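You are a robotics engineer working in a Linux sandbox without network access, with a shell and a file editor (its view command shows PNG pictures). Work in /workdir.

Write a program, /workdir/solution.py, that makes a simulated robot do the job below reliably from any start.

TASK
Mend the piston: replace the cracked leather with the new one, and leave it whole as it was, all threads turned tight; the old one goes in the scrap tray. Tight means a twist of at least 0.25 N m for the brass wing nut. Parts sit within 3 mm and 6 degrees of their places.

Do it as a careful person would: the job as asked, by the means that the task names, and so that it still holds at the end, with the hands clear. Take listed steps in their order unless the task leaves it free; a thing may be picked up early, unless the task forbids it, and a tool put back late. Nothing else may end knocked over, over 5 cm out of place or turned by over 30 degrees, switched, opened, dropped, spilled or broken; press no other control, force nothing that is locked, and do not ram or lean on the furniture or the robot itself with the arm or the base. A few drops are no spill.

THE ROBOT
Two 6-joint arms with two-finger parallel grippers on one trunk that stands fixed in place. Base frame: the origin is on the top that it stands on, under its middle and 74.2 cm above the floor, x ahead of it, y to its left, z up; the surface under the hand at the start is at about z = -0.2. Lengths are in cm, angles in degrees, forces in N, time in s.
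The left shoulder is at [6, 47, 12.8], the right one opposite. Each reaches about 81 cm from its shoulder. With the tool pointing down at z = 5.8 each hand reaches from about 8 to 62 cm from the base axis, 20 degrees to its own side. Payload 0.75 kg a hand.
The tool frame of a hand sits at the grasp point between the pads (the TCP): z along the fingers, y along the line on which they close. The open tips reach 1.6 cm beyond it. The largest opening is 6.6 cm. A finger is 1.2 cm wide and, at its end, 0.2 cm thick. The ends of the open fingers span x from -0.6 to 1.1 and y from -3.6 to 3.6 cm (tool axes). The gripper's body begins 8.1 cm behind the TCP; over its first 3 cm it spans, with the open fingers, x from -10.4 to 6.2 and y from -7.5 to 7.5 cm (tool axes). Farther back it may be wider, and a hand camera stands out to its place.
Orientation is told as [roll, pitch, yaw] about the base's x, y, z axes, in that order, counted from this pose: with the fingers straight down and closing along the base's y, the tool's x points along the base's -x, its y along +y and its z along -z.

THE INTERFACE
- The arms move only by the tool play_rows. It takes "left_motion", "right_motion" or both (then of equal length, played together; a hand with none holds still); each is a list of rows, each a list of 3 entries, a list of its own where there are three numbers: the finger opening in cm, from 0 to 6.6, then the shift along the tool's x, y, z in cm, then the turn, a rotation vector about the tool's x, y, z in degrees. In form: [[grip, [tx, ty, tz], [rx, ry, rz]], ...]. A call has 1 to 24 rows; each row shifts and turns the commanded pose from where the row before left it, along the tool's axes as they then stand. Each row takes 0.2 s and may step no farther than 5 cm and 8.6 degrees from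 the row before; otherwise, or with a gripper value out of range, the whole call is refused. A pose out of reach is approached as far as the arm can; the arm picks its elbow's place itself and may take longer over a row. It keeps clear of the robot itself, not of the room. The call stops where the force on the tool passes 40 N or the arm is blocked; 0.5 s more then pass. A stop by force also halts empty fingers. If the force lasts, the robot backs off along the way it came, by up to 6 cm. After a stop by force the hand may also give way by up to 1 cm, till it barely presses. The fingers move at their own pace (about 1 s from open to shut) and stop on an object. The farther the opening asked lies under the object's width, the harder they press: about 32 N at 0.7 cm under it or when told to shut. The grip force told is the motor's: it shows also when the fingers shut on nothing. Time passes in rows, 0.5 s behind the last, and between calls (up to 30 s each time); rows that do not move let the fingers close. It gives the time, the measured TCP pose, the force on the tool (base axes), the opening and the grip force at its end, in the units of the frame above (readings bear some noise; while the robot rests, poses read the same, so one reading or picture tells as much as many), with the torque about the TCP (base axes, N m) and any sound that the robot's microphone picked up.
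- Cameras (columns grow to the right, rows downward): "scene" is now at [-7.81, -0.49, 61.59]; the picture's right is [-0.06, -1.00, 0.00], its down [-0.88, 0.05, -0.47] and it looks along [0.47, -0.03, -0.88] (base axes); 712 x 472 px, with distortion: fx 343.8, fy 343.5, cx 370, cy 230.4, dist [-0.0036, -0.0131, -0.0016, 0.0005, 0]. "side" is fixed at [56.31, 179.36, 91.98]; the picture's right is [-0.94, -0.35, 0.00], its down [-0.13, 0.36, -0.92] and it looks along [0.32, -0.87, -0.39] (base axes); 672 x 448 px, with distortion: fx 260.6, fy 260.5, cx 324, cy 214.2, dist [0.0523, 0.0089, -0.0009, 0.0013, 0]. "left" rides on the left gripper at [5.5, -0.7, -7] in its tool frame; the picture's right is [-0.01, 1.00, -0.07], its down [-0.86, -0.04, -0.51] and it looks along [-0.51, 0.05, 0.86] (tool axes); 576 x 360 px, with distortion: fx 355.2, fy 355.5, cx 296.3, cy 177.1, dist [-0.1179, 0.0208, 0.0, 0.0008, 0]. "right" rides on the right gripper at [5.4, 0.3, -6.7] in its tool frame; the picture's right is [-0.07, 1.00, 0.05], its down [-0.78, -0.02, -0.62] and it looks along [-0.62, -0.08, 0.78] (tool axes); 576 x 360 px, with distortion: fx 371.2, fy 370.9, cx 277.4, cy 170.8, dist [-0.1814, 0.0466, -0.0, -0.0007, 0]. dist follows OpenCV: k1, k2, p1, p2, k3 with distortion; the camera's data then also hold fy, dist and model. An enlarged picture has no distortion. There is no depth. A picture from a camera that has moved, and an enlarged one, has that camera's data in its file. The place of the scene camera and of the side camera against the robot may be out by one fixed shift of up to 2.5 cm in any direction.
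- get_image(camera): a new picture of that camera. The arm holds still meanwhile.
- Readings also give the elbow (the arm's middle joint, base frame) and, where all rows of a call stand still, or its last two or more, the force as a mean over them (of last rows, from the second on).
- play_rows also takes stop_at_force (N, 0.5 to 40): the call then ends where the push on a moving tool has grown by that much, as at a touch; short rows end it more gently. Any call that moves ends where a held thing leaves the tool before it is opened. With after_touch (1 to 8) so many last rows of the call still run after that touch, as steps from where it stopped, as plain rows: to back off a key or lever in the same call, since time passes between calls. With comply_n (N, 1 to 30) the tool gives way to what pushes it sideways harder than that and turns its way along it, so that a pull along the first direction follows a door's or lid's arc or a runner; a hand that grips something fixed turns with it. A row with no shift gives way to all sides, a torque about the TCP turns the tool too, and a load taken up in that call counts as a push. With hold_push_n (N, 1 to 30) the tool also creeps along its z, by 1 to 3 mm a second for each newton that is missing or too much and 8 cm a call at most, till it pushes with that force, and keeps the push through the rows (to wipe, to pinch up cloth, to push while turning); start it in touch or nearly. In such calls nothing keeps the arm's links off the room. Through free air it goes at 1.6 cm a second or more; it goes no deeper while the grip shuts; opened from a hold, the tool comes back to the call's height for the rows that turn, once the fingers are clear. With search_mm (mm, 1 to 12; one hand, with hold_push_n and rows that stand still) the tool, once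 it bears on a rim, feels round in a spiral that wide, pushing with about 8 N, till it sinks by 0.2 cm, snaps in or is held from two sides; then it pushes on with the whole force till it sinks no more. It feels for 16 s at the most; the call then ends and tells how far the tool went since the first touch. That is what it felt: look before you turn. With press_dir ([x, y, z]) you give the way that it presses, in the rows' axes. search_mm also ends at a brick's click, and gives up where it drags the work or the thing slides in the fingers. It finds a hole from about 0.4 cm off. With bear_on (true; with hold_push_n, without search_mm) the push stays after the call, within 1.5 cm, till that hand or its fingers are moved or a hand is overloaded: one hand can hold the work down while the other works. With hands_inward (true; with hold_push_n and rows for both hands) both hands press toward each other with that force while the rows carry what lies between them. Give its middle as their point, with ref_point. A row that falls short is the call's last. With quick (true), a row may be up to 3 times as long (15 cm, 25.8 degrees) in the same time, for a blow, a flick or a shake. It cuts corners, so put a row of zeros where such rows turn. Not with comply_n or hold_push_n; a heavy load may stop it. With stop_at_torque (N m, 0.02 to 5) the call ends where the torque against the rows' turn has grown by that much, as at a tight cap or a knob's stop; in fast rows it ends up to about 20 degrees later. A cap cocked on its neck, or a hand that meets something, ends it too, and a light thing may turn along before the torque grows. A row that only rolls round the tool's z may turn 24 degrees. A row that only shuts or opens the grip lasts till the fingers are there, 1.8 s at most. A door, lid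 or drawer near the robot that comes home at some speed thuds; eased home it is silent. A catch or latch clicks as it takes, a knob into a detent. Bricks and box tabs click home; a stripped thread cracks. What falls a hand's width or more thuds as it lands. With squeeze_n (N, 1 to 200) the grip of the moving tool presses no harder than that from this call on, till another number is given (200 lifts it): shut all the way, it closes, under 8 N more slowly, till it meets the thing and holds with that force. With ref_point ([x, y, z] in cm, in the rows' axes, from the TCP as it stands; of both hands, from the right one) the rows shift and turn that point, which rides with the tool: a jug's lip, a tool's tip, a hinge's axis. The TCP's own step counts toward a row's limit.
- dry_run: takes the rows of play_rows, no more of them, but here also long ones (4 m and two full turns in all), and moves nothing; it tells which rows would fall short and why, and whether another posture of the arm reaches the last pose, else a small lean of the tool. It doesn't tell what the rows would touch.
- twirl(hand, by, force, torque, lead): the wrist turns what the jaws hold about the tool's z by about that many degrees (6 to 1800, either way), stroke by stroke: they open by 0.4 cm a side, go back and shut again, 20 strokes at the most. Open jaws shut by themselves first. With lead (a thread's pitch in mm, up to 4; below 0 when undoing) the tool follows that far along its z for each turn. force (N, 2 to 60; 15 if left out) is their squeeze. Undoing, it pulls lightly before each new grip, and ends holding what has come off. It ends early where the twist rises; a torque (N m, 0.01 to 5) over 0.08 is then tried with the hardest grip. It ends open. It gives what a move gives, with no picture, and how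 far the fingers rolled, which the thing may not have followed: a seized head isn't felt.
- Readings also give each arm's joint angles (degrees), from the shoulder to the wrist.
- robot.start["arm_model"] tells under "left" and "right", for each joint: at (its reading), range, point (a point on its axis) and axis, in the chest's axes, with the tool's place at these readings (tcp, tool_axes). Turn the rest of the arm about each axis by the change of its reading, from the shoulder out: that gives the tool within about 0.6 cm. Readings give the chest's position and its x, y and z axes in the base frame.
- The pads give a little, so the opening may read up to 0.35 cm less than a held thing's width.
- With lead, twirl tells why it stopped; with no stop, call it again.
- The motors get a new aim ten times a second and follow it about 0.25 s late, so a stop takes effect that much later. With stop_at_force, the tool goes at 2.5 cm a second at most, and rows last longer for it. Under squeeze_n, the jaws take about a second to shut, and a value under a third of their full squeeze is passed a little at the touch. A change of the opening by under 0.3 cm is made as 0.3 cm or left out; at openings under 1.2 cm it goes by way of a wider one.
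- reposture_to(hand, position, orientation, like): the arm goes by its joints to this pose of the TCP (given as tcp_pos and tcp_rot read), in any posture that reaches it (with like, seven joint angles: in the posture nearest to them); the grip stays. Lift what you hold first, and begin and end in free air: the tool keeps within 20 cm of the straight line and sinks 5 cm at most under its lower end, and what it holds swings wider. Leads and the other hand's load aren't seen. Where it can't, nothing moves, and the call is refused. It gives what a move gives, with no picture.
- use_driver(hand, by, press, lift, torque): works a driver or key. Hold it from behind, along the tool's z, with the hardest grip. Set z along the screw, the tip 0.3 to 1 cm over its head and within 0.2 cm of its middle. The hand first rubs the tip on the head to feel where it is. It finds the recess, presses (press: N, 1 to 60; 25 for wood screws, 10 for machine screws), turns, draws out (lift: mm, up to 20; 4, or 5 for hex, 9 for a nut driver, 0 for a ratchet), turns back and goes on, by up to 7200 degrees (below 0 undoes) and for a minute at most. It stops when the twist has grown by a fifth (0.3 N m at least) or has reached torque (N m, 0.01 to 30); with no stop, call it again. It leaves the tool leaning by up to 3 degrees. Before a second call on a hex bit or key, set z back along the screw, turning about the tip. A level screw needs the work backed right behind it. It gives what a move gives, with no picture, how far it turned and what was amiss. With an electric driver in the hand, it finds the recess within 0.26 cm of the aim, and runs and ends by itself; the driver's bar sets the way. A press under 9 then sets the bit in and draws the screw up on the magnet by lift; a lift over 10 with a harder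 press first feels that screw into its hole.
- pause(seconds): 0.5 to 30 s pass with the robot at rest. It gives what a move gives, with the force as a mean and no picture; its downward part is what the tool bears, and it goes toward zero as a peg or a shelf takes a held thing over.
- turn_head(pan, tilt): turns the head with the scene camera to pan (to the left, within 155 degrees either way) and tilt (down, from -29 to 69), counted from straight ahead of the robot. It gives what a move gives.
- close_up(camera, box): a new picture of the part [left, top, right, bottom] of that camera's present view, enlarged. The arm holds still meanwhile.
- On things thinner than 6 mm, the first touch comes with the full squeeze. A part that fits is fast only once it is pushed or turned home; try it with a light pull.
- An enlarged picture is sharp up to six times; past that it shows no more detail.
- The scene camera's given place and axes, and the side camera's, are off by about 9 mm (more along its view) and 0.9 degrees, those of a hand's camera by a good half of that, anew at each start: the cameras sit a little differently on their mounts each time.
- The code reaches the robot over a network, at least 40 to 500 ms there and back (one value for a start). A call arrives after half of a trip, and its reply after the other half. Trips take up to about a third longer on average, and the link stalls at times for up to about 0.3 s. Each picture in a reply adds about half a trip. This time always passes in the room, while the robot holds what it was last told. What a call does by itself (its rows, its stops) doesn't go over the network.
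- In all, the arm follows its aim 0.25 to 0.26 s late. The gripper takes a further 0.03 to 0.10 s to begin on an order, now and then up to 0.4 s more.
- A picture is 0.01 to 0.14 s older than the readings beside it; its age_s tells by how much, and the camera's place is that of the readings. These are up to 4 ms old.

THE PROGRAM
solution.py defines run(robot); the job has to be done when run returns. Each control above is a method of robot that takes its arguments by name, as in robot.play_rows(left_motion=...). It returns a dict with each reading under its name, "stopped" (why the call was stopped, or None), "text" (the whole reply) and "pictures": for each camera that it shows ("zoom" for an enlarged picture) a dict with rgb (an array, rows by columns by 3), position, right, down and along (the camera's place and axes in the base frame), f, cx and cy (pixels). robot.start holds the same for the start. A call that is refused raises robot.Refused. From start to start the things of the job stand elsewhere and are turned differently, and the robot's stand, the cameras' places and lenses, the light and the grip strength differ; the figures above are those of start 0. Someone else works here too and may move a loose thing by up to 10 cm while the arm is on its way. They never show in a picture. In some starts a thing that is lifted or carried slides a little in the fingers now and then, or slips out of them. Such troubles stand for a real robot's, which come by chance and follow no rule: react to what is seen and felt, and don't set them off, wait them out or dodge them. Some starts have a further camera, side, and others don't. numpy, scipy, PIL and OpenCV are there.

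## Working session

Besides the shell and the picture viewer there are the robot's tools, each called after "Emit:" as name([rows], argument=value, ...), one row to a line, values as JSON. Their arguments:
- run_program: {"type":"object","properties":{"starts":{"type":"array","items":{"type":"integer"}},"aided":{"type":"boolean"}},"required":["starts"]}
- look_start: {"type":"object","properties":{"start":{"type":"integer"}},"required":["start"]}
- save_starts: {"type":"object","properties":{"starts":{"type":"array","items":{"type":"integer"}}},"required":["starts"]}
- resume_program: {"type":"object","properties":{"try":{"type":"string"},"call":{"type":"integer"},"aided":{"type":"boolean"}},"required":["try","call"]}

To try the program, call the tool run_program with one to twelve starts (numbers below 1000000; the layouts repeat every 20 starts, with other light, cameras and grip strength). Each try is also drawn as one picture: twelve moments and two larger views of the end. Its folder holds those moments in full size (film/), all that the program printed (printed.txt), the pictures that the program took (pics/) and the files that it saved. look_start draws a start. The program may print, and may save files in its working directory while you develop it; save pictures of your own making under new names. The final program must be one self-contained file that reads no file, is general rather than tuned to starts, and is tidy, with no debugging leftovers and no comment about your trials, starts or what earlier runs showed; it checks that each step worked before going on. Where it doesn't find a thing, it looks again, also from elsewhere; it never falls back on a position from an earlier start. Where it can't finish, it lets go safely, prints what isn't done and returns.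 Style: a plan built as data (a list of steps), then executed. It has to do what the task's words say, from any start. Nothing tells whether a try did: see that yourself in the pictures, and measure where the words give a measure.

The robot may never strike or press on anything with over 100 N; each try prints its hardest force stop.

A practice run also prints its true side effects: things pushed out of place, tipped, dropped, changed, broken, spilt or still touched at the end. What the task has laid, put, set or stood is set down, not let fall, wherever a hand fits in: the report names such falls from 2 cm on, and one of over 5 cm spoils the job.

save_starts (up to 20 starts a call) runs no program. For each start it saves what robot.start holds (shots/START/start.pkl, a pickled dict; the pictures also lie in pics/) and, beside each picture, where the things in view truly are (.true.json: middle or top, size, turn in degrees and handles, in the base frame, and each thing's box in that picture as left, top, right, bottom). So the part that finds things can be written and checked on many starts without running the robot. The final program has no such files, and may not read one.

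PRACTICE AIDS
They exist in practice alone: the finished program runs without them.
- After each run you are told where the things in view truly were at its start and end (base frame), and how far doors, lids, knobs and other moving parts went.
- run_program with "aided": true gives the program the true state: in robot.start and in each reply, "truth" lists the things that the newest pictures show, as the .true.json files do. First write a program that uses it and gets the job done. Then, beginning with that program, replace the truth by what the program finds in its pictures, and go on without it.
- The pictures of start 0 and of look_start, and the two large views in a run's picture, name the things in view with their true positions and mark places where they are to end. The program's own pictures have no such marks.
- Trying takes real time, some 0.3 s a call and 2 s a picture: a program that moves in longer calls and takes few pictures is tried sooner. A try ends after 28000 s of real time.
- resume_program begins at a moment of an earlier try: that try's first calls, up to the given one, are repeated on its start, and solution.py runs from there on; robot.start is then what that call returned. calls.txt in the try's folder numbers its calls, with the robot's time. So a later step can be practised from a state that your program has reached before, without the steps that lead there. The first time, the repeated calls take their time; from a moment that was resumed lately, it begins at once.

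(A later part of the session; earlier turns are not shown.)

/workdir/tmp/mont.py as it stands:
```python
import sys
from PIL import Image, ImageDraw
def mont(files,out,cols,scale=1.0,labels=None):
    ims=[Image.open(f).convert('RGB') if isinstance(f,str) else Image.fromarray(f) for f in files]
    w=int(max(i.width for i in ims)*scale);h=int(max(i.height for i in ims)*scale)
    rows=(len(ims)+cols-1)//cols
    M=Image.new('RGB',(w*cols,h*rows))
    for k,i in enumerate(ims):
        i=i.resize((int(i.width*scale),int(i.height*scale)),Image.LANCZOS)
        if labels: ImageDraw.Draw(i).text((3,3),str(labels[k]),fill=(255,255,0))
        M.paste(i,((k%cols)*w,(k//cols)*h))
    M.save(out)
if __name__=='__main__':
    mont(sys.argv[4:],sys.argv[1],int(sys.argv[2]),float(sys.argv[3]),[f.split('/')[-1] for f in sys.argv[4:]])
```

View /workdir/tmp/a.jpg

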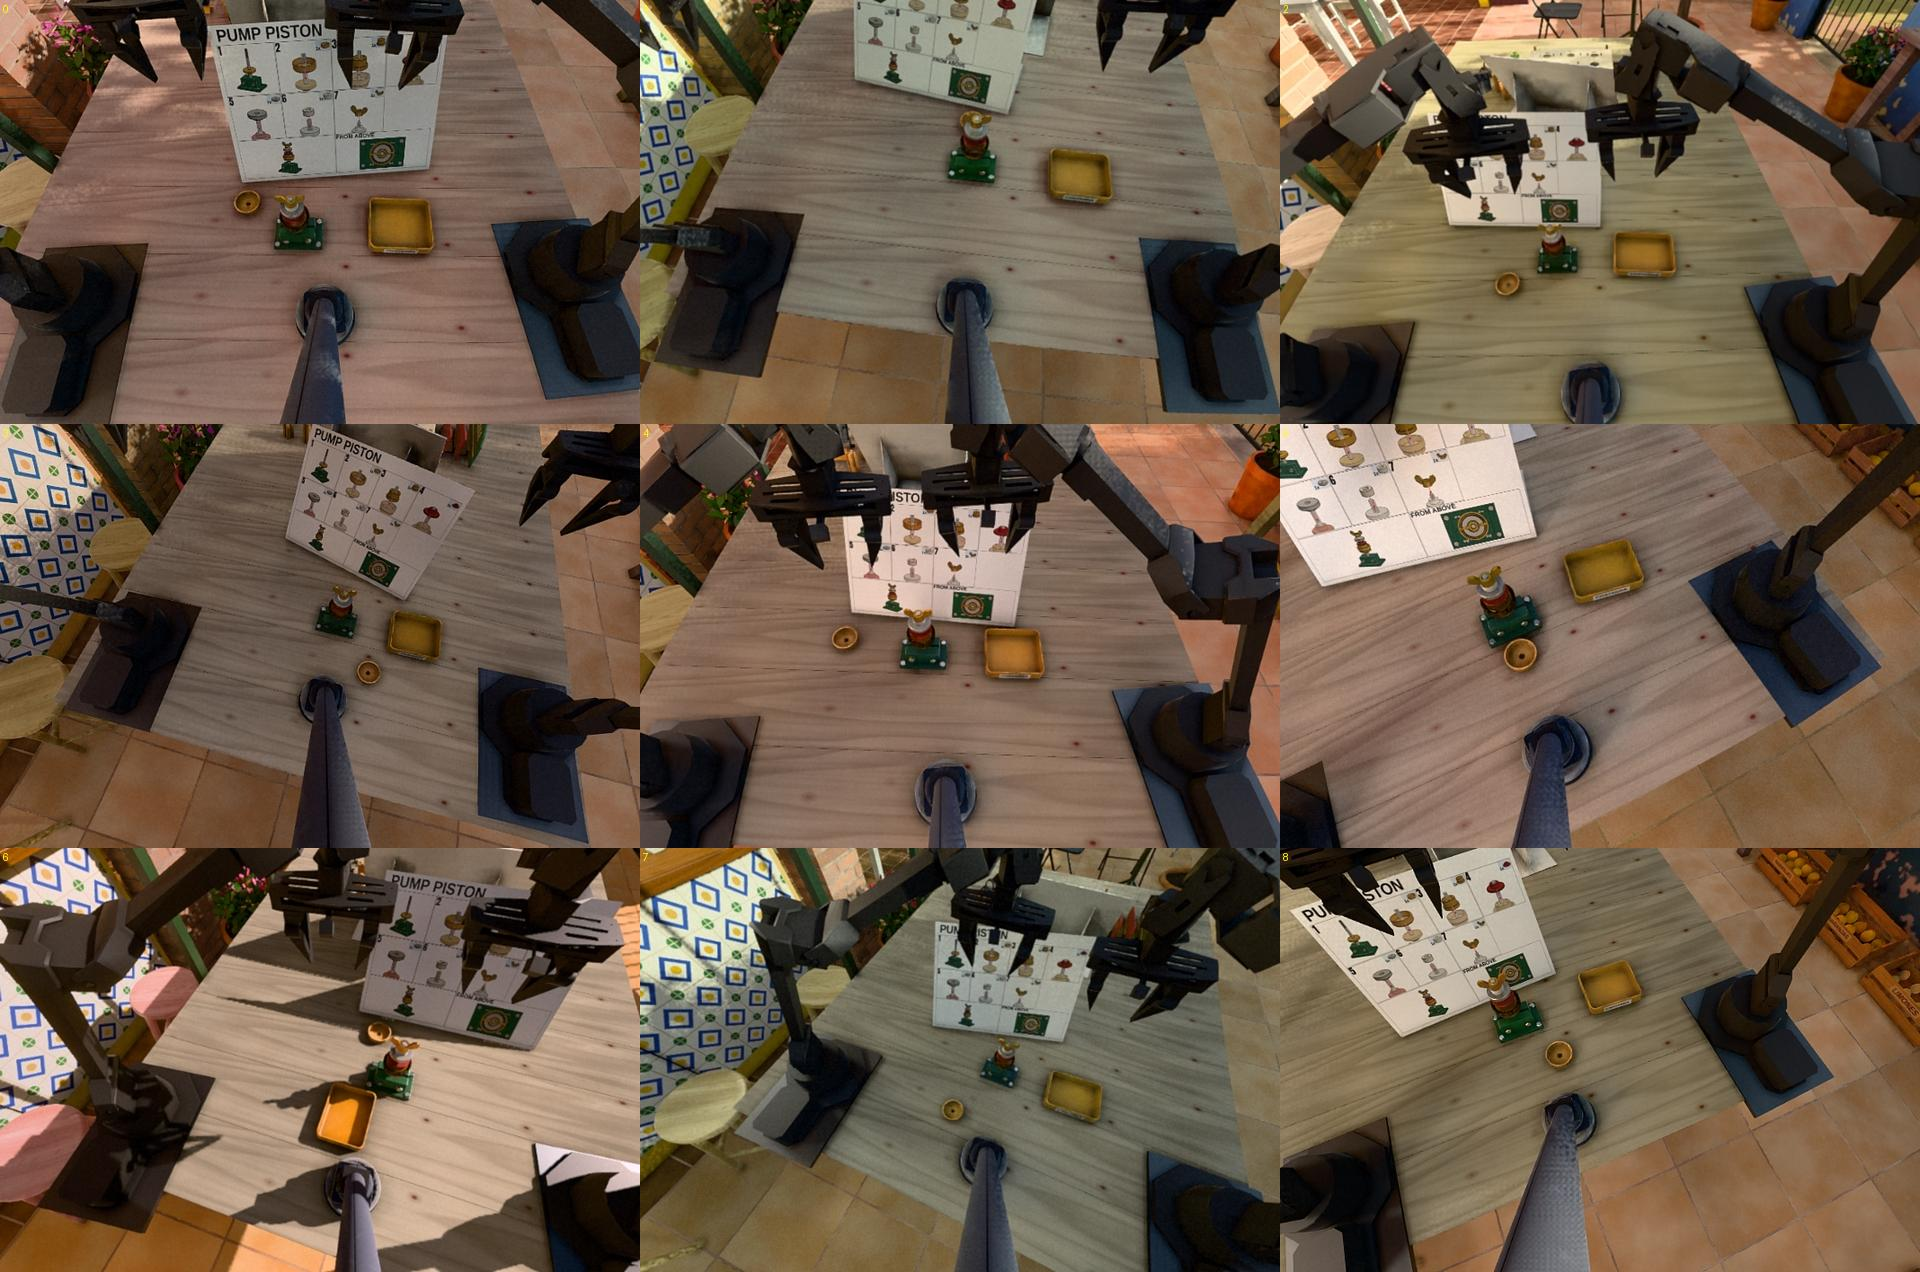

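View /workdir/tmp/b.jpg

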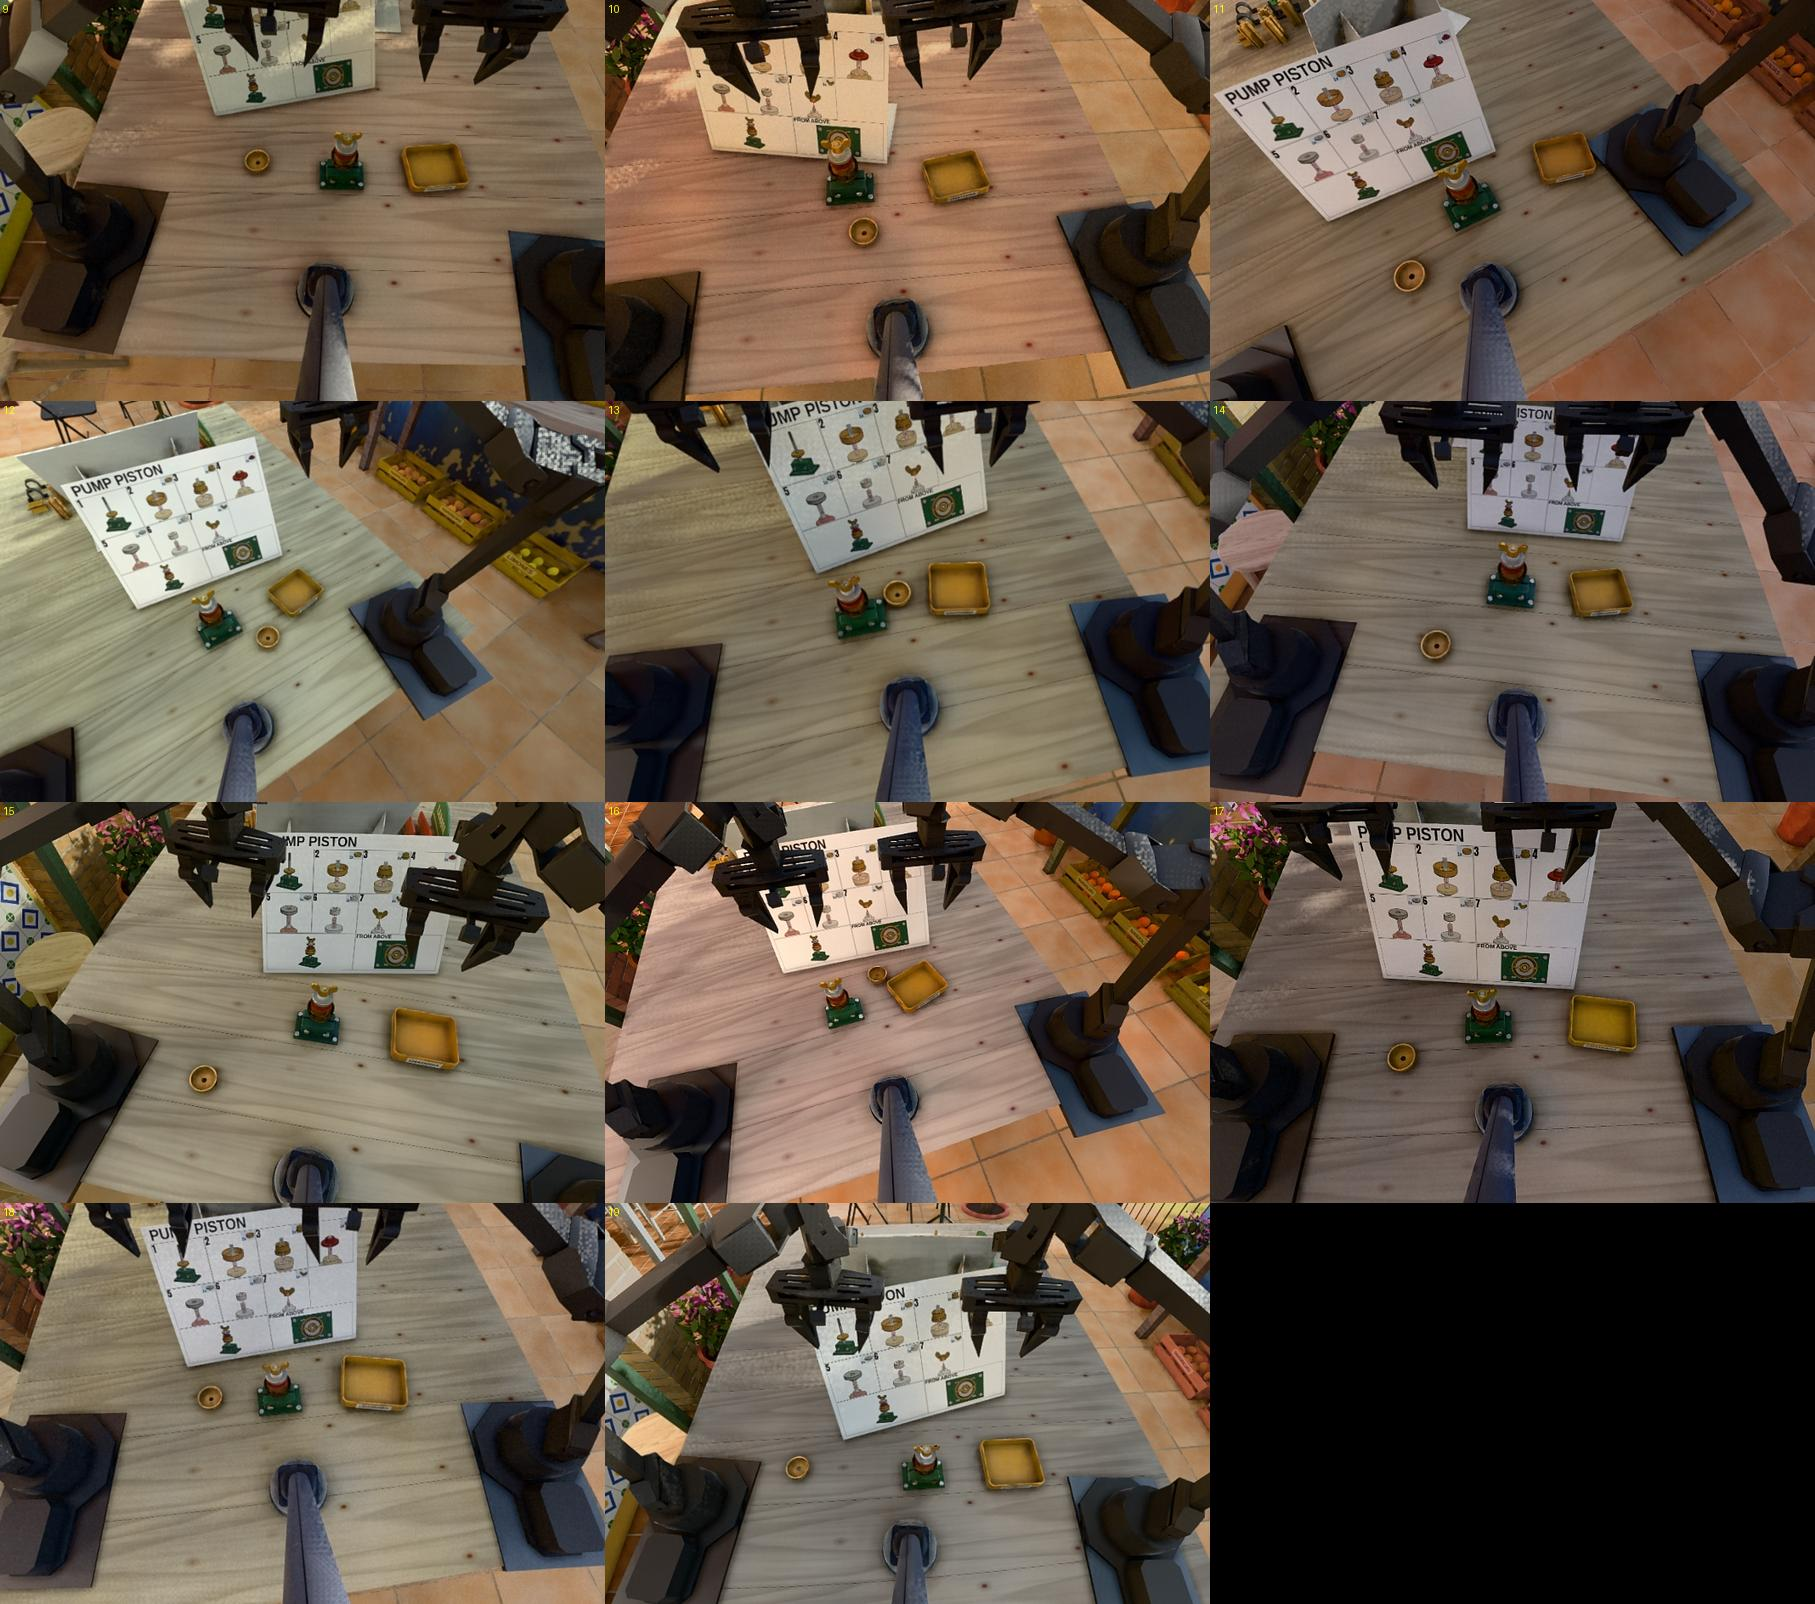

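```bash
cd /workdir; mkdir -p dev; cat > dev/base0.py <<'E'
import numpy as np, pickle, cv2
from scipy.spatial.transform import Rotation as Rot
np.set_printoptions(precision=2, suppress=True, linewidth=200)
R0=np.diag([-1.,1,-1])
def rpy2R(r): return Rot.from_euler('xyz',r,degrees=True).as_matrix()@R0
def R2rpy(R): return Rot.from_matrix(R@R0).as_euler('xyz',degrees=True)
def rv(R): return Rot.from_matrix(R).as_rotvec(degrees=True)
def Rv(v): return Rot.from_rotvec(v,degrees=True).as_matrix()
def project(pic,P):
    P=np.atleast_2d(P)-pic['position']
    z=P@pic['along'];x=P@pic['right']/z;y=P@pic['down']/z
    d=pic.get('dist')
    if d is not None:
        r2=x*x+y*y;k=1+d[0]*r2+d[1]*r2**2+d[4]*r2**3
        x,y=x*k+2*d[2]*x*y+d[3]*(r2+2*x*x),y*k+d[2]*(r2+2*y*y)+2*d[3]*x*y
    return np.stack([pic['cx']+pic['f']*x,pic['cy']+pic.get('fy',pic['f'])*y],-1)
class Bot:
    def __init__(s,robot):
        s.r=robot;s.last=robot.start;s.log=[('start',{},robot.start)]
        s.cmd={h:s.pose(h) for h in('left','right')};s.grip={'left':6.6,'right':6.6}
    def pose(s,h): return np.array(s.last[h+'_tcp_pos'],float),rpy2R(s.last[h+'_tcp_rot'])
    def call(s,n,**k):
        r=getattr(s.r,n)(**k);s.log.append((n,k,r))
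        if 'left_tcp_pos' in r: s.last=r
        return r
    def save(s): pickle.dump(s.log,open('log.pkl','wb'))
    def move(s,h,p,R,grip=None,step=2.5,astep=7,tail=0,**k):
        if grip is not None: s.grip[h]=grip
        p0,Ra=s.cmd[h];p=np.array(p,float);w=rv(Ra.T@R)
        n=max(1,int(np.ceil(max(np.linalg.norm(p-p0)/step,np.linalg.norm(w)/astep))))
        rows=[[s.grip[h],((Ra@Rv(w*i/n)).T@(p-p0)/n).tolist(),(w/n).tolist()] for i in range(n)]+[[s.grip[h],[0,0,0],[0,0,0]]]*tail
        for i in range(0,len(rows),24):
            r=s.call('play_rows',**{h+'_motion':rows[i:i+24]},**k)
            if r['stopped']: print('STOP',r['stopped']);break
        s.cmd[h]=(p,R)
        q,Q=s.pose(h)
        print(len(s.log)-1,h,'cmd',p,R2rpy(R),'err',q-p,rv(Q@R.T),'F',r[h+'_force'],r[h+'_torque'],'w',r[h+'_width'],r[h+'_grasp_force'],'t',r['clock'],list(r['pictures']))
        return r
    def zoom(s,cam,P,half,pic=None):
        if pic is None: pic=s.call('get_image',camera=cam)['pictures'][cam]
        u,v=project(pic,P)[0];H,W=pic['rgb'].shape[:2]
        return s.call('close_up',camera=cam,box=[u-half[0],v-half[1],u+half[0],v+half[1]])
def truth(r,name):
    return [o for o in r['truth'] if o['name']==name and 'centre' in o][0]
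E
cat > dev/e1.py <<'E'
def run(robot):
    b=Bot(robot)
    try:
        print(robot.start['truth'])
        c=np.array(truth(robot.start,'red rubber valve')['centre'])
        sc=robot.start['pictures']['scene']
        r=b.zoom('scene',c,(59,39),sc);print(r['text']);print({k:(v.shape if k=='rgb' else v) for k,v in r['pictures']['zoom'].items()});print(list(r))
        r=b.zoom('scene',c,(30,30),sc);print(r['text']);print({k:(v.shape if k=='rgb' else v) for k,v in r['pictures']['zoom'].items()})
        r=b.move('right',[22,-28,30],rpy2R([0,0,0]));print(r['text'])
        r=b.move('right',[22,-28,30],rpy2R([0,0,0]))
        r=b.move('left',[22,28,30],rpy2R([0,0,0]))
        r=b.call('close_up',camera='scene',box=[235,30,375,125])
        r=b.call('close_up',camera='scene',box=[355,30,495,125])
        r=b.call('close_up',camera='scene',box=[245,100,440,200])
        # left hand looks from the side
        for rp,p in (([0,0,-90],[c[0],c[1]+22,25]),([0,-45,-90],[c[0],c[1]+16,20]),([0,-55,-90],[c[0],c[1]+12,12]),([0,-55,-90],[c[0],c[1]+7,13])):
            r=b.move('left',p,rpy2R(rp),tail=2);print(r['left_joint angles'])
            r=b.call('get_image',camera='left');pic=r['pictures']['left']
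            print(r['text']);print(r.get('truth'))
        for dz in(4,0,-3):
            try:
                r=b.zoom('left',c+[0,0,dz],(112,70),pic);print({k:(v.shape if k=='rgb' else v) for k,v in r['pictures']['zoom'].items()})
            except Exception as e: print(e)
        b.call('get_image',camera='scene')
        r=b.move('left',[c[0],c[1]+22,25],rpy2R([0,0,-90]))
    finally: b.save()
E
cat dev/base0.py dev/e1.py > solution.py
```

```text
(no output)
```

Emit:
run_program(starts=[0], aided=true)

```text
start 0: the program ran to its end; ended at 21 s after 21 calls; force stops 0; side effects: none; picture: runs/002_start0/film.png
truly, at the start (base frame, cm): new leather middle [24.7, 15.8, 0.6], turned -55.0 degrees; brass follower middle [16.9, 4.7, 8.9], turned -94.0 degrees; red rubber valve middle [16.9, 4.7, 10.7], turned -94.0 degrees; steel valve guard middle [16.9, 4.7, 12.1], turned -94.0 degrees; white spacer middle [16.9, 4.7, 13.3], turned -94.0 degrees; brass wing nut middle [16.9, 4.7, 15.1], turned -94.0 degrees; cracked leather middle [16.9, 4.7, 8.1], turned -94.0 degrees; scrap tray top [17.1, -16.3, 0.3], turned -96.0 degrees; piston leaflet middle [40.8, -3.9, 13.5], turned -89.0 degrees; scrap tray middle [17.1, -16.3, 1.3], turned -96.0 degrees
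truly, at the end (base frame, cm): new leather middle [24.7, 15.8, 0.6], turned -55.0 degrees; brass follower middle [16.9, 4.7, 8.9], turned -94.0 degrees; red rubber valve middle [16.9, 4.7, 10.7], turned -94.0 degrees; steel valve guard middle [16.9, 4.7, 12.1], turned -94.0 degrees; white spacer middle [16.9, 4.7, 13.3], turned -94.0 degrees; brass wing nut middle [16.9, 4.7, 15.1], turned -94.0 degrees; cracked leather middle [16.9, 4.7, 8.1], turned -94.0 degrees; scrap tray top [17.1, -16.3, 0.3], turned -96.0 degrees; scrap tray middle [17.1, -16.3, 1.3], turned -96.0 degrees; piston leaflet middle [40.8, -3.9, 13.5], turned -89.0 degrees
p_z': [-0.2, 27.2]}, {'name': 'scrap tray', 'centre': [17.1, -16.3, 1.3], 'size': [12.7, 11.3, 2.9], 'yaw': -96.0, 'tilt': 0, 'foot_top_z': [-0.2, 2.8]}]
15 left cmd [16.9 11.7 13. ] [  0. -55. -90.] err [-0.11  0.32  0.15] [-0.3  -0.4  -0.23] F [-1.5, 4.9, -0.3] [-0.06, 0.11, -0.11] w 6.61 0.0 t 17.1 []
[59.8, -14.8, 0.0, 143.6, 90.1, 24.5, -109.0]
taken
[{'name': 'new leather', 'centre': [24.7, 15.8, 0.6], 'size': [5.6, 5.6, 1.6], 'yaw': -55.0, 'tilt': 0, 'foot_top_z': [-0.2, 1.4]}, {'name': 'brass follower', 'centre': [16.9, 4.7, 8.9], 'size': [4.4, 4.2, 2.4], 'yaw': -94.0, 'tilt': 0, 'foot_top_z': [7.7, 10.1]}, {'name': 'red rubber valve', 'centre': [16.9, 4.7, 10.7], 'size': [4.3, 4.1, 1.3], 'yaw': -94.0, 'tilt': 0, 'foot_top_z': [10.1, 11.4]}, {'name': 'steel valve guard', 'centre': [16.9, 4.7, 12.1], 'size': [4.2, 4.0, 1.4], 'yaw': -94.0, 'tilt': 0, 'foot_top_z': [11.4, 12.8]}, {'name': 'white spacer', 'centre': [16.9, 4.7, 13.3], 'size': [2.3, 2.2, 1.1], 'yaw': -94.0, 'tilt': 0, 'foot_top_z': [12.8, 13.8]}, {'name': 'brass wing nut', 'centre': [16.9, 4.7, 15.1], 'size': [5.1, 2.1, 2.5], 'yaw': -94.0, 'tilt': 0, 'foot_top_z':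 [13.8, 16.3]}, {'name': 'cracked leather', 'centre': [16.9, 4.7, 8.1], 'size': [5.6, 5.6, 1.6], 'yaw': -94.0, 'tilt': 0, 'foot_top_z': [7.3, 8.9]}, {'name': 'scrap tray', 'top': [17.1, -16.3, 0.3], 'size': [11.3, 9.9], 'yaw': -96.0}, {'name': 'piston leaflet', 'centre': [40.8, -3.9, 13.5], 'size': [43.4, 19.9, 27.4], 'yaw': -89.0, 'tilt': 0, 'foot_top_z': [-0.2, 27.2]}, {'name': 'scrap tray', 'centre': [17.1, -16.3, 1.3], 'size': [12.7, 11.3, 2.9], 'yaw': -96.0, 'tilt': 0, 'foot_top_z': [-0.2, 2.8]}]
{'position': array([16.22, 20.8 , 12.68]), 'right': array([1.  , 0.04, 0.05]), 'down': array([-0.05, -0.08,  1.  ]), 'along': array([ 0.05, -1.  , -0.07]), 'f': 881.7, 'cx': 283.8, 'cy': -2.9, 'age_s': 0.091, 'rgb': (358, 576, 3)}
{'position': array([16.22, 20.8 , 12.68]), 'right': array([1.  , 0.04, 0.05]), 'down': array([-0.05, -0.08,  1.  ]), 'along': array([ 0.05, -1.  , -0.07]), 'f': 893.3, 'cx': 296.1, 'cy': 223.2, 'age_s': 0.101, 'rgb': (358, 576, 3)}
{'position': array([16.22, 20.8 , 12.68]), 'right': array([1.  , 0.04, 0.05]), 'down': array([-0.05, -0.08,  1.  ]), 'along': array([ 0.05, -1.  , -0.07]), 'f': 875.4, 'cx': 305.0, 'cy': 385.4, 'age_s': 0.09, 'rgb': (358, 576, 3)}
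21 left cmd [16.9 26.7 25. ] [  0.   0. -90.] err [-0.15  0.12 -0.09] [-1.  -0.3  0. ] F [-1.6, 3.2, -2.9] [-0.14, -0.02, 0.01] w 6.61 0.1 t 20.9 []
```

```bash
cd /workdir; ls -R runs/002_start0; cat runs/002_start0/calls.txt | cut -c1-200; grep -v "'name'" runs/002_start0/printed.txt | cut -c1-400
```

```text
runs/002_start0:
calls.txt
film
film.png
log.pkl
pics
printed.txt
solution.py

runs/002_start0/film:
00_0s.png
01_0s.png
02_5s.png
03_5s.png
04_13s.png
05_13s.png
06_18s.png
07_18s.png
08_18s.png
09_18s.png
10_21s.png
11_21s.png

runs/002_start0/pics:
000_left.json
000_left.png
000_right.json
000_right.png
000_scene.json
000_scene.png
000_side.json
000_side.png
001_zoom.json
001_zoom.png
002_zoom.json
002_zoom.png
007_zoom.json
007_zoom.png
008_zoom.json
008_zoom.png
009_zoom.json
009_zoom.png
011_left.json
011_left.png
014_left.json
014_left.png
016_left.json
016_left.png
018_left.json
018_left.png
019_zoom.json
019_zoom.png
020_zoom.json
020_zoom.png
021_zoom.json
021_zoom.png
023_scene.json
023_scene.png
1 0.1 s close_up
2 0.5 s close_up
3 2.9 s play_rows
4 3.8 s play_rows
5 5.5 s play_rows
6 5.7 s close_up
7 6.0 s close_up
8 6.2 s close_up
9 10.1 s play_rows
10 10.3 s get_image
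11 12.9 s play_rows
12 13.1 s get_image
13 15.1 s play_rows
14 15.2 s get_image
15 17.1 s play_rows
16 17.2 s get_image
17 17.6 s close_up
18 17.9 s close_up
19 18.1 s close_up
20 18.4 s get_image
21 20.9 s play_rows
6.03 times; it has an f, cx and cy of its own
{'position': array([-7.81, -0.49, 61.59]), 'right': array([-0.06, -1.  ,  0.  ]), 'down': array([-0.88,  0.05, -0.47]), 'along': array([ 0.47, -0.03, -0.88]), 'f': 2071.8, 'cx': 601.8, 'cy': 149.8, 'age_s': 0.11, 'rgb': (475, 712, 3)}
['stopped', 'text', '6.03 times; it has an f, cx and cy of its own', 'truth', 'pictures']
7.89 times; it has an f, cx and cy of its own
{'position': array([-7.81, -0.49, 61.59]), 'right': array([-0.06, -1.  ,  0.  ]), 'down': array([-0.88,  0.05, -0.47]), 'along': array([ 0.47, -0.03, -0.88]), 'f': 2713.5, 'cx': 677.6, 'cy': 123.1, 'age_s': 0.085, 'rgb': (475, 712, 3)}
3 right cmd [ 22. -28.  30.] [0. 0. 0.] err [ 0.21  0.23 -0.05] [-0.1  0.3  0.1] F [2.5, 3.5, 2.7] [-0.01, 0.0, -0.04] w 6.61 0.1 t 2.9 []
clock: 2.9
left_tcp_pos: [30.02, 18.77, 31.4]
left_tcp_rot: [0.3, 0.6, -0.1]
left_force: [0.0, -0.3, 0.4]
left_torque: [0.07, 0.0, 0.03]
left_width: 6.61
left_grasp_force: 0.1
left_joint angles: [49.4, 5.4, 0.0, 66.6, 0.3, 108.6, 49.4]
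left_elbow: [11.71, 40.41, 42.09]
right_tcp_pos: [22.21, -27.77, 29.95]
right_tcp_rot: [-0.1, 0.3, 0.1]
right_force: [2.5, 3.5, 2.7]
right_torque: [-0.01, 0.0, -0.04]
right_width: 6.61
right_grasp_force: 0.1
right_joint angles: [49.8, -18.7, 0.0, 95.6, 0.2, 103.4, 49.6]
right_elbow: [3.4, -49.99, 43.09]
right joints allow a turn about the tool's z of: [120.0, -220.0]
chest position: [-0.02, -0.01, 12.8]
chest axes: [[1.0, 0.0, 0.0], [0.0, 1.0, 0.0], [0.0, 0.0, 1.0]]
head pan, tilt: [-3.5, 62.0]
4 right cmd [ 22. -28.  30.] [0. 0. 0.] err [ 0.19  0.17 -0.12] [-0.1  0.3  0.1] F [2.3, 3.4, 3.2] [-0.04, 0.0, -0.03] w 6.61 0.0 t 3.8 []
5 left cmd [22. 28. 30.] [0. 0. 0.] err [ 0.2  -0.25 -0.22] [ 0.2  0.4 -0.3] F [2.9, -3.1, 4.3] [0.07, 0.13, -0.01] w 6.61 0.0 t 5.5 []
9 left cmd [16.9 26.7 25. ] [  0.   0. -90.] err [ 0.15 -0.08 -0.01] [ 0.5 -0.1  0.5] F [2.9, -3.5, 3.0] [0.11, 0.06, 0.02] w 6.61 0.1 t 10.1 []
[61.8, -23.7, 0.0, 109.3, -0.3, 94.8, -27.8]
taken
11 left cmd [16.9 20.7 20. ] [ -0. -45. -90.] err [-0.01 -0.08 -0.07] [ 0.5   0.07 -0.27] F [2.2, -3.4, 1.7] [0.08, 0.07, -0.03] w 6.61 0.0 t 12.9 []
[48.6, -35.9, 0.0, 138.3, 38.5, 48.4, -60.3]
taken
13 left cmd [16.9 16.7 12. ] [  0. -55. -90.] err [ 0.15 -0.13  0.61] [-1.01 -0.78 -0.15] F [1.6, 0.6, 2.5] [-0.04, 0.05, -0.12] w 6.61 0.1 t 15.1 []
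[51.7, -21.5, 0.0, 151.1, 88.2, 30.6, -112.5]
taken
15 left cmd [16.9 11.7 13. ] [  0. -55. -90.] err [-0.11  0.32  0.15] [-0.3  -0.4  -0.23] F [-1.5, 4.9, -0.3] [-0.06, 0.11, -0.11] w 6.61 0.0 t 17.1 []
[59.8, -14.8, 0.0, 143.6, 90.1, 24.5, -109.0]
taken
{'position': array([16.22, 20.8 , 12.68]), 'right': array([1.  , 0.04, 0.05]), 'down': array([-0.05, -0.08,  1.  ]), 'along': array([ 0.05, -1.  , -0.07]), 'f': 881.7, 'cx': 283.8, 'cy': -2.9, 'age_s': 0.091, 'rgb': (358, 576, 3)}
{'position': array([16.22, 20.8 , 12.68]), 'right': array([1.  , 0.04, 0.05]), 'down': array([-0.05, -0.08,  1.  ]), 'along': array([ 0.05, -1.  , -0.07]), 'f': 893.3, 'cx': 296.1, 'cy': 223.2, 'age_s': 0.101, 'rgb': (358, 576, 3)}
{'position': array([16.22, 20.8 , 12.68]), 'right': array([1.  , 0.04, 0.05]), 'down': array([-0.05, -0.08,  1.  ]), 'along': array([ 0.05, -1.  , -0.07]), 'f': 875.4, 'cx': 305.0, 'cy': 385.4, 'age_s': 0.09, 'rgb': (358, 576, 3)}
21 left cmd [16.9 26.7 25. ] [  0.   0. -90.] err [-0.15  0.12 -0.09] [-1.  -0.3  0. ] F [-1.6, 3.2, -2.9] [-0.14, -0.02, 0.01] w 6.61 0.1 t 20.9 []
```

```bash
cd /workdir/runs/002_start0/pics; python3 ../../../tmp/mont.py /workdir/tmp/a.jpg 2 1 002_zoom.png 007_zoom.png 008_zoom.png 009_zoom.png;  python3 ../../../tmp/mont.py /workdir/tmp/b.jpg 3 1 011_left.png 014_left.png 018_left.png 019_zoom.png 020_zoom.png 021_zoom.png 
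```

```text
(no output)
```

View /workdir/tmp/a.jpg

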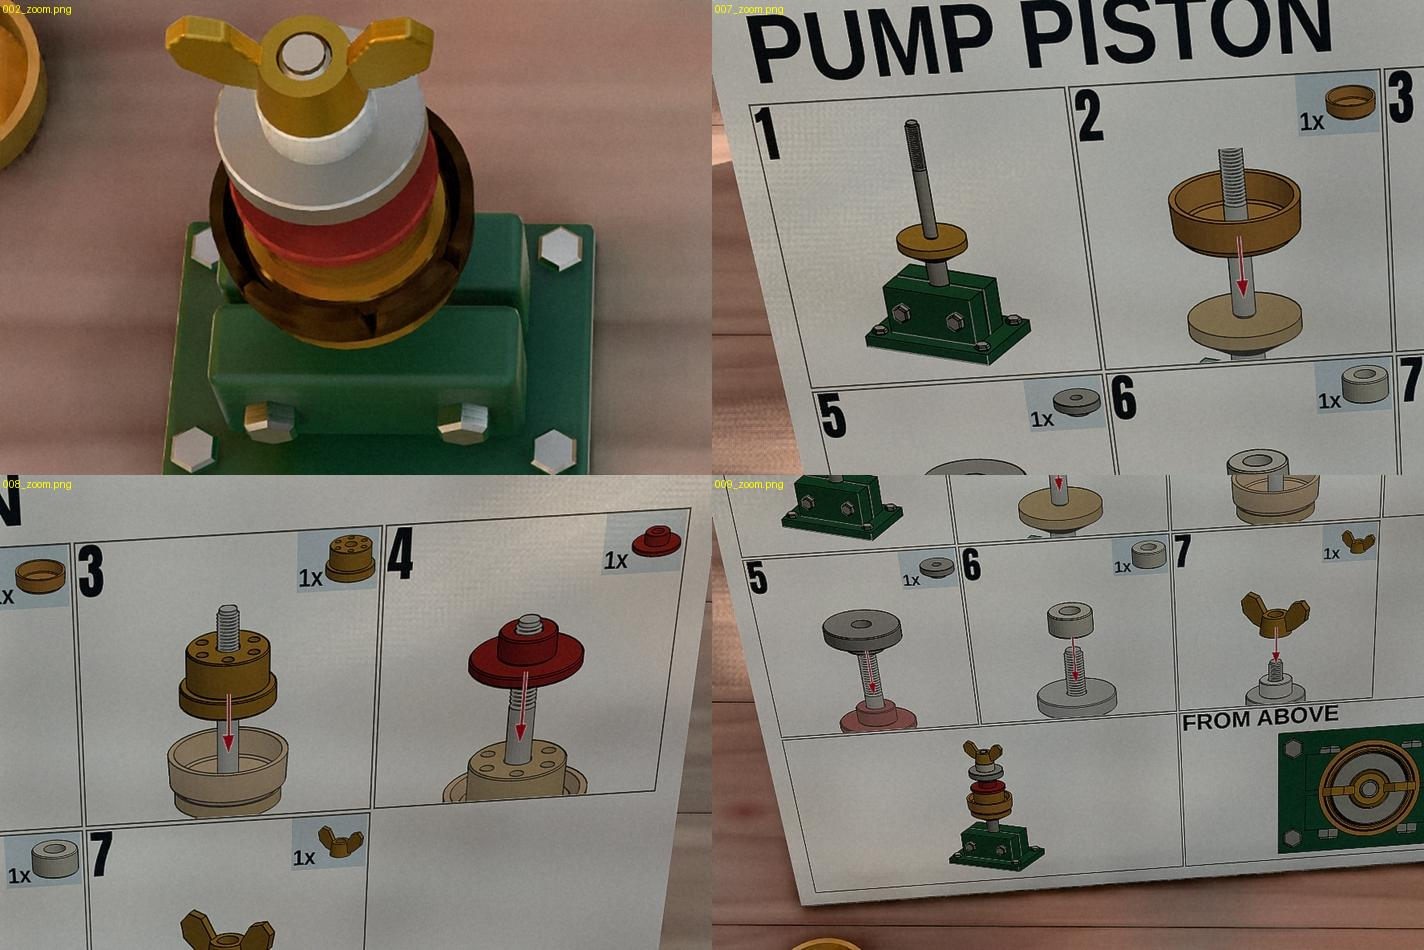

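View /workdir/tmp/b.jpg

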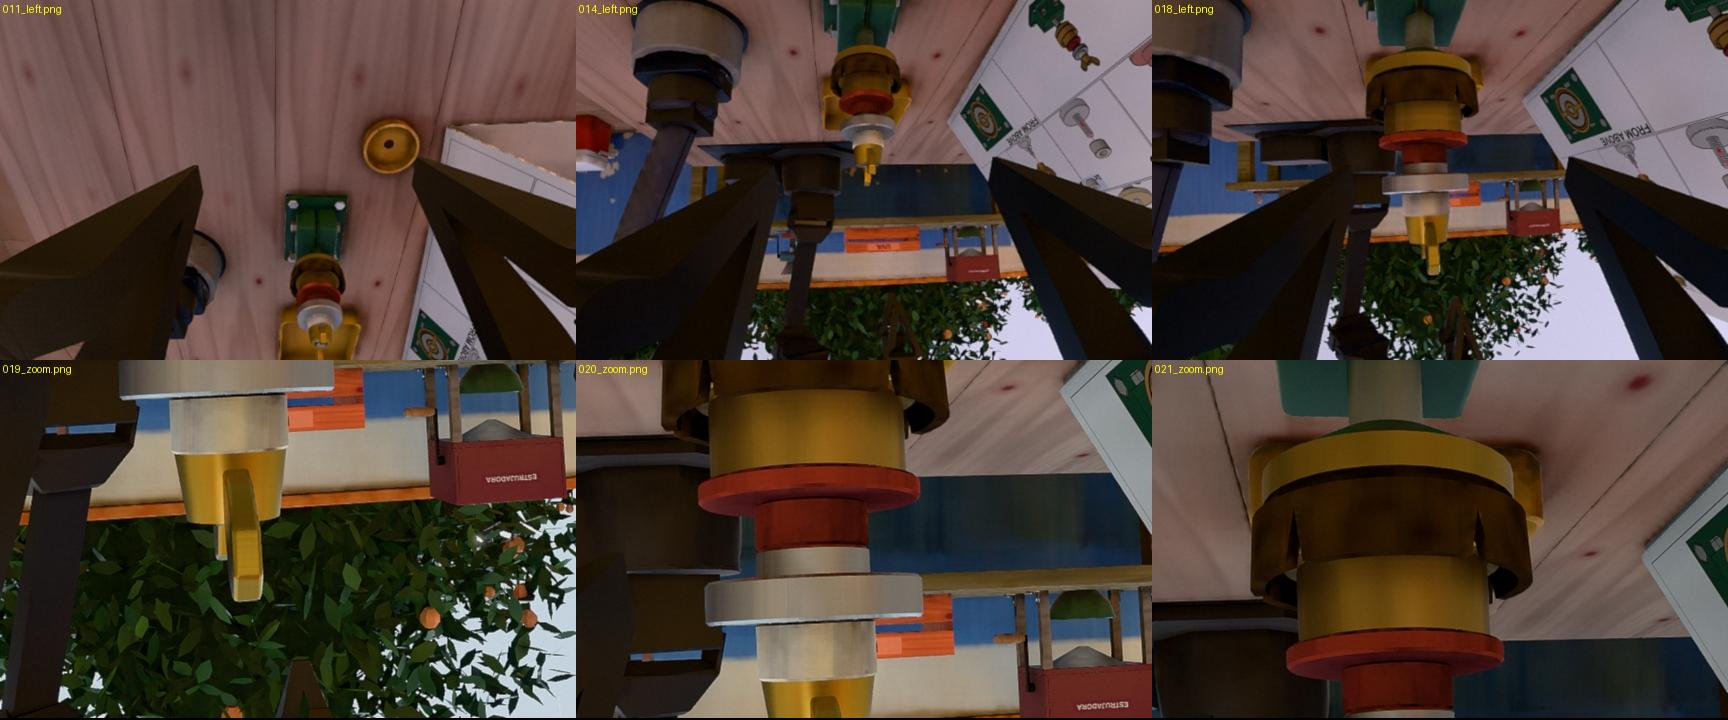

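View /workdir/runs/002_start0/film.png

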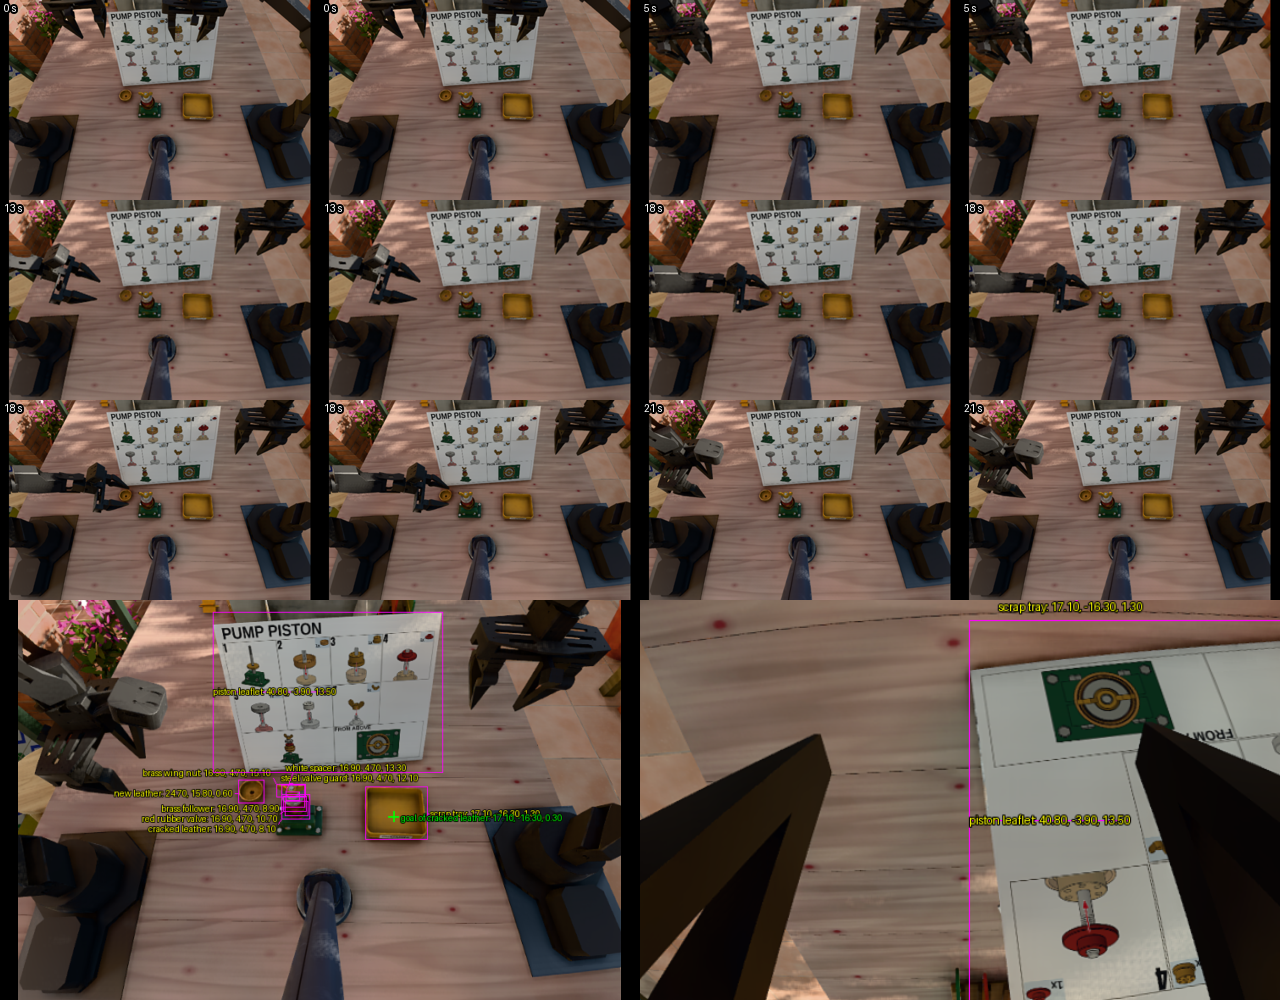

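```bash
cd /workdir; cat > dev/e2.py <<'E'
def run(robot):
    b=Bot(robot)
    rng=np.random.default_rng(1)
    try:
        c=np.array(truth(robot.start,'red rubber valve')['centre'])
        top=truth(robot.start,'brass wing nut')['foot_top_z'][1]
        park={'left':[20,32,31],'right':[20,-32,31]}
        for h in park: b.move(h,park[h],rpy2R([0,0,0]))
        b.zoom('scene',c-[0,0,4],(59,39))
        for h,sg in(('left',1),('right',-1)):
            y0=np.degrees(np.arctan2(c[1]-47*sg,c[0]-6))
            d=np.array([np.cos(np.radians(y0)),np.sin(np.radians(y0)),0]);e=np.array([-d[1],d[0],0])
            b.move(h,park[h],rpy2R([0,0,y0]))
            b.move(h,[18,34*sg,14],rpy2R([0,25,y0]))
            for g in(6.6,4.5,2.5,1.3,0):
                b.move(h,*b.cmd[h],grip=g,tail=3)
                pic=b.call('get_image',camera=h)['pictures'][h]
                if g in(1.3,0):
                    p,R=b.pose(h);b.zoom(h,p+R[:,2],(64,40),pic)
            b.move(h,park[h],rpy2R([0,0,y0]),grip=6.6)
            P=np.array([c[0],c[1],top+3.5])
            def shot(p,r):
                b.move(h,p,rpy2R(r),tail=2);b.call('get_image',camera=h)
            shot(P-d*10,[0,0,y0]);shot(P,[0,0,y0])
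            for o in(d,-d,e,-e,np.array([0,0,1.])):
                shot(P+o*2,[0,0,y0]);shot(P,[0,0,y0])
            for r in([8,0,0],[-8,0,0],[0,8,0],[0,-8,0]):
                shot(P,np.array(r)+[0,0,y0]);shot(P,[0,0,y0])
            for y in(-30,30,60): shot(P,[0,0,y0+y*sg])
            shot(P-d*6,[0,-15,y0]);shot(P-d*14-[0,0,6],[0,-15,y0]);shot(P-d*10-[0,0,13],[0,-5,y0])
            shot(P-d*10-[0,0,13]+e*5,[0,-5,y0]);shot(P-d*10-[0,0,13]-e*5,[0,-5,y0]);shot(P-d*18-[0,0,11],[0,-15,y0]);shot(P-d*9-[0,0,10],[0,-35,y0])
            shot(P-d*15,[0,0,y0])
            b.move(h,park[h],rpy2R([0,0,y0]))
        b.move('right',[22,-12,22],rpy2R([0,0,90]))
        b.move('right',[18,-5,22],rpy2R([0,0,90]),grip=3)
        b.move('left',[18,20,30],rpy2R([0,-50,-90]))
        b.move('left',[18,10,24],rpy2R([0,-55,-90]),tail=2)
        for y in(90,45,0):
            b.move('right',[18,-5,22],rpy2R([0,0,y]),tail=2)
            b.zoom('left',[18,-5,22],(80,50))
    finally: b.save()
E
cat dev/base0.py dev/e2.py > solution.py
```

```text
(no output)
```

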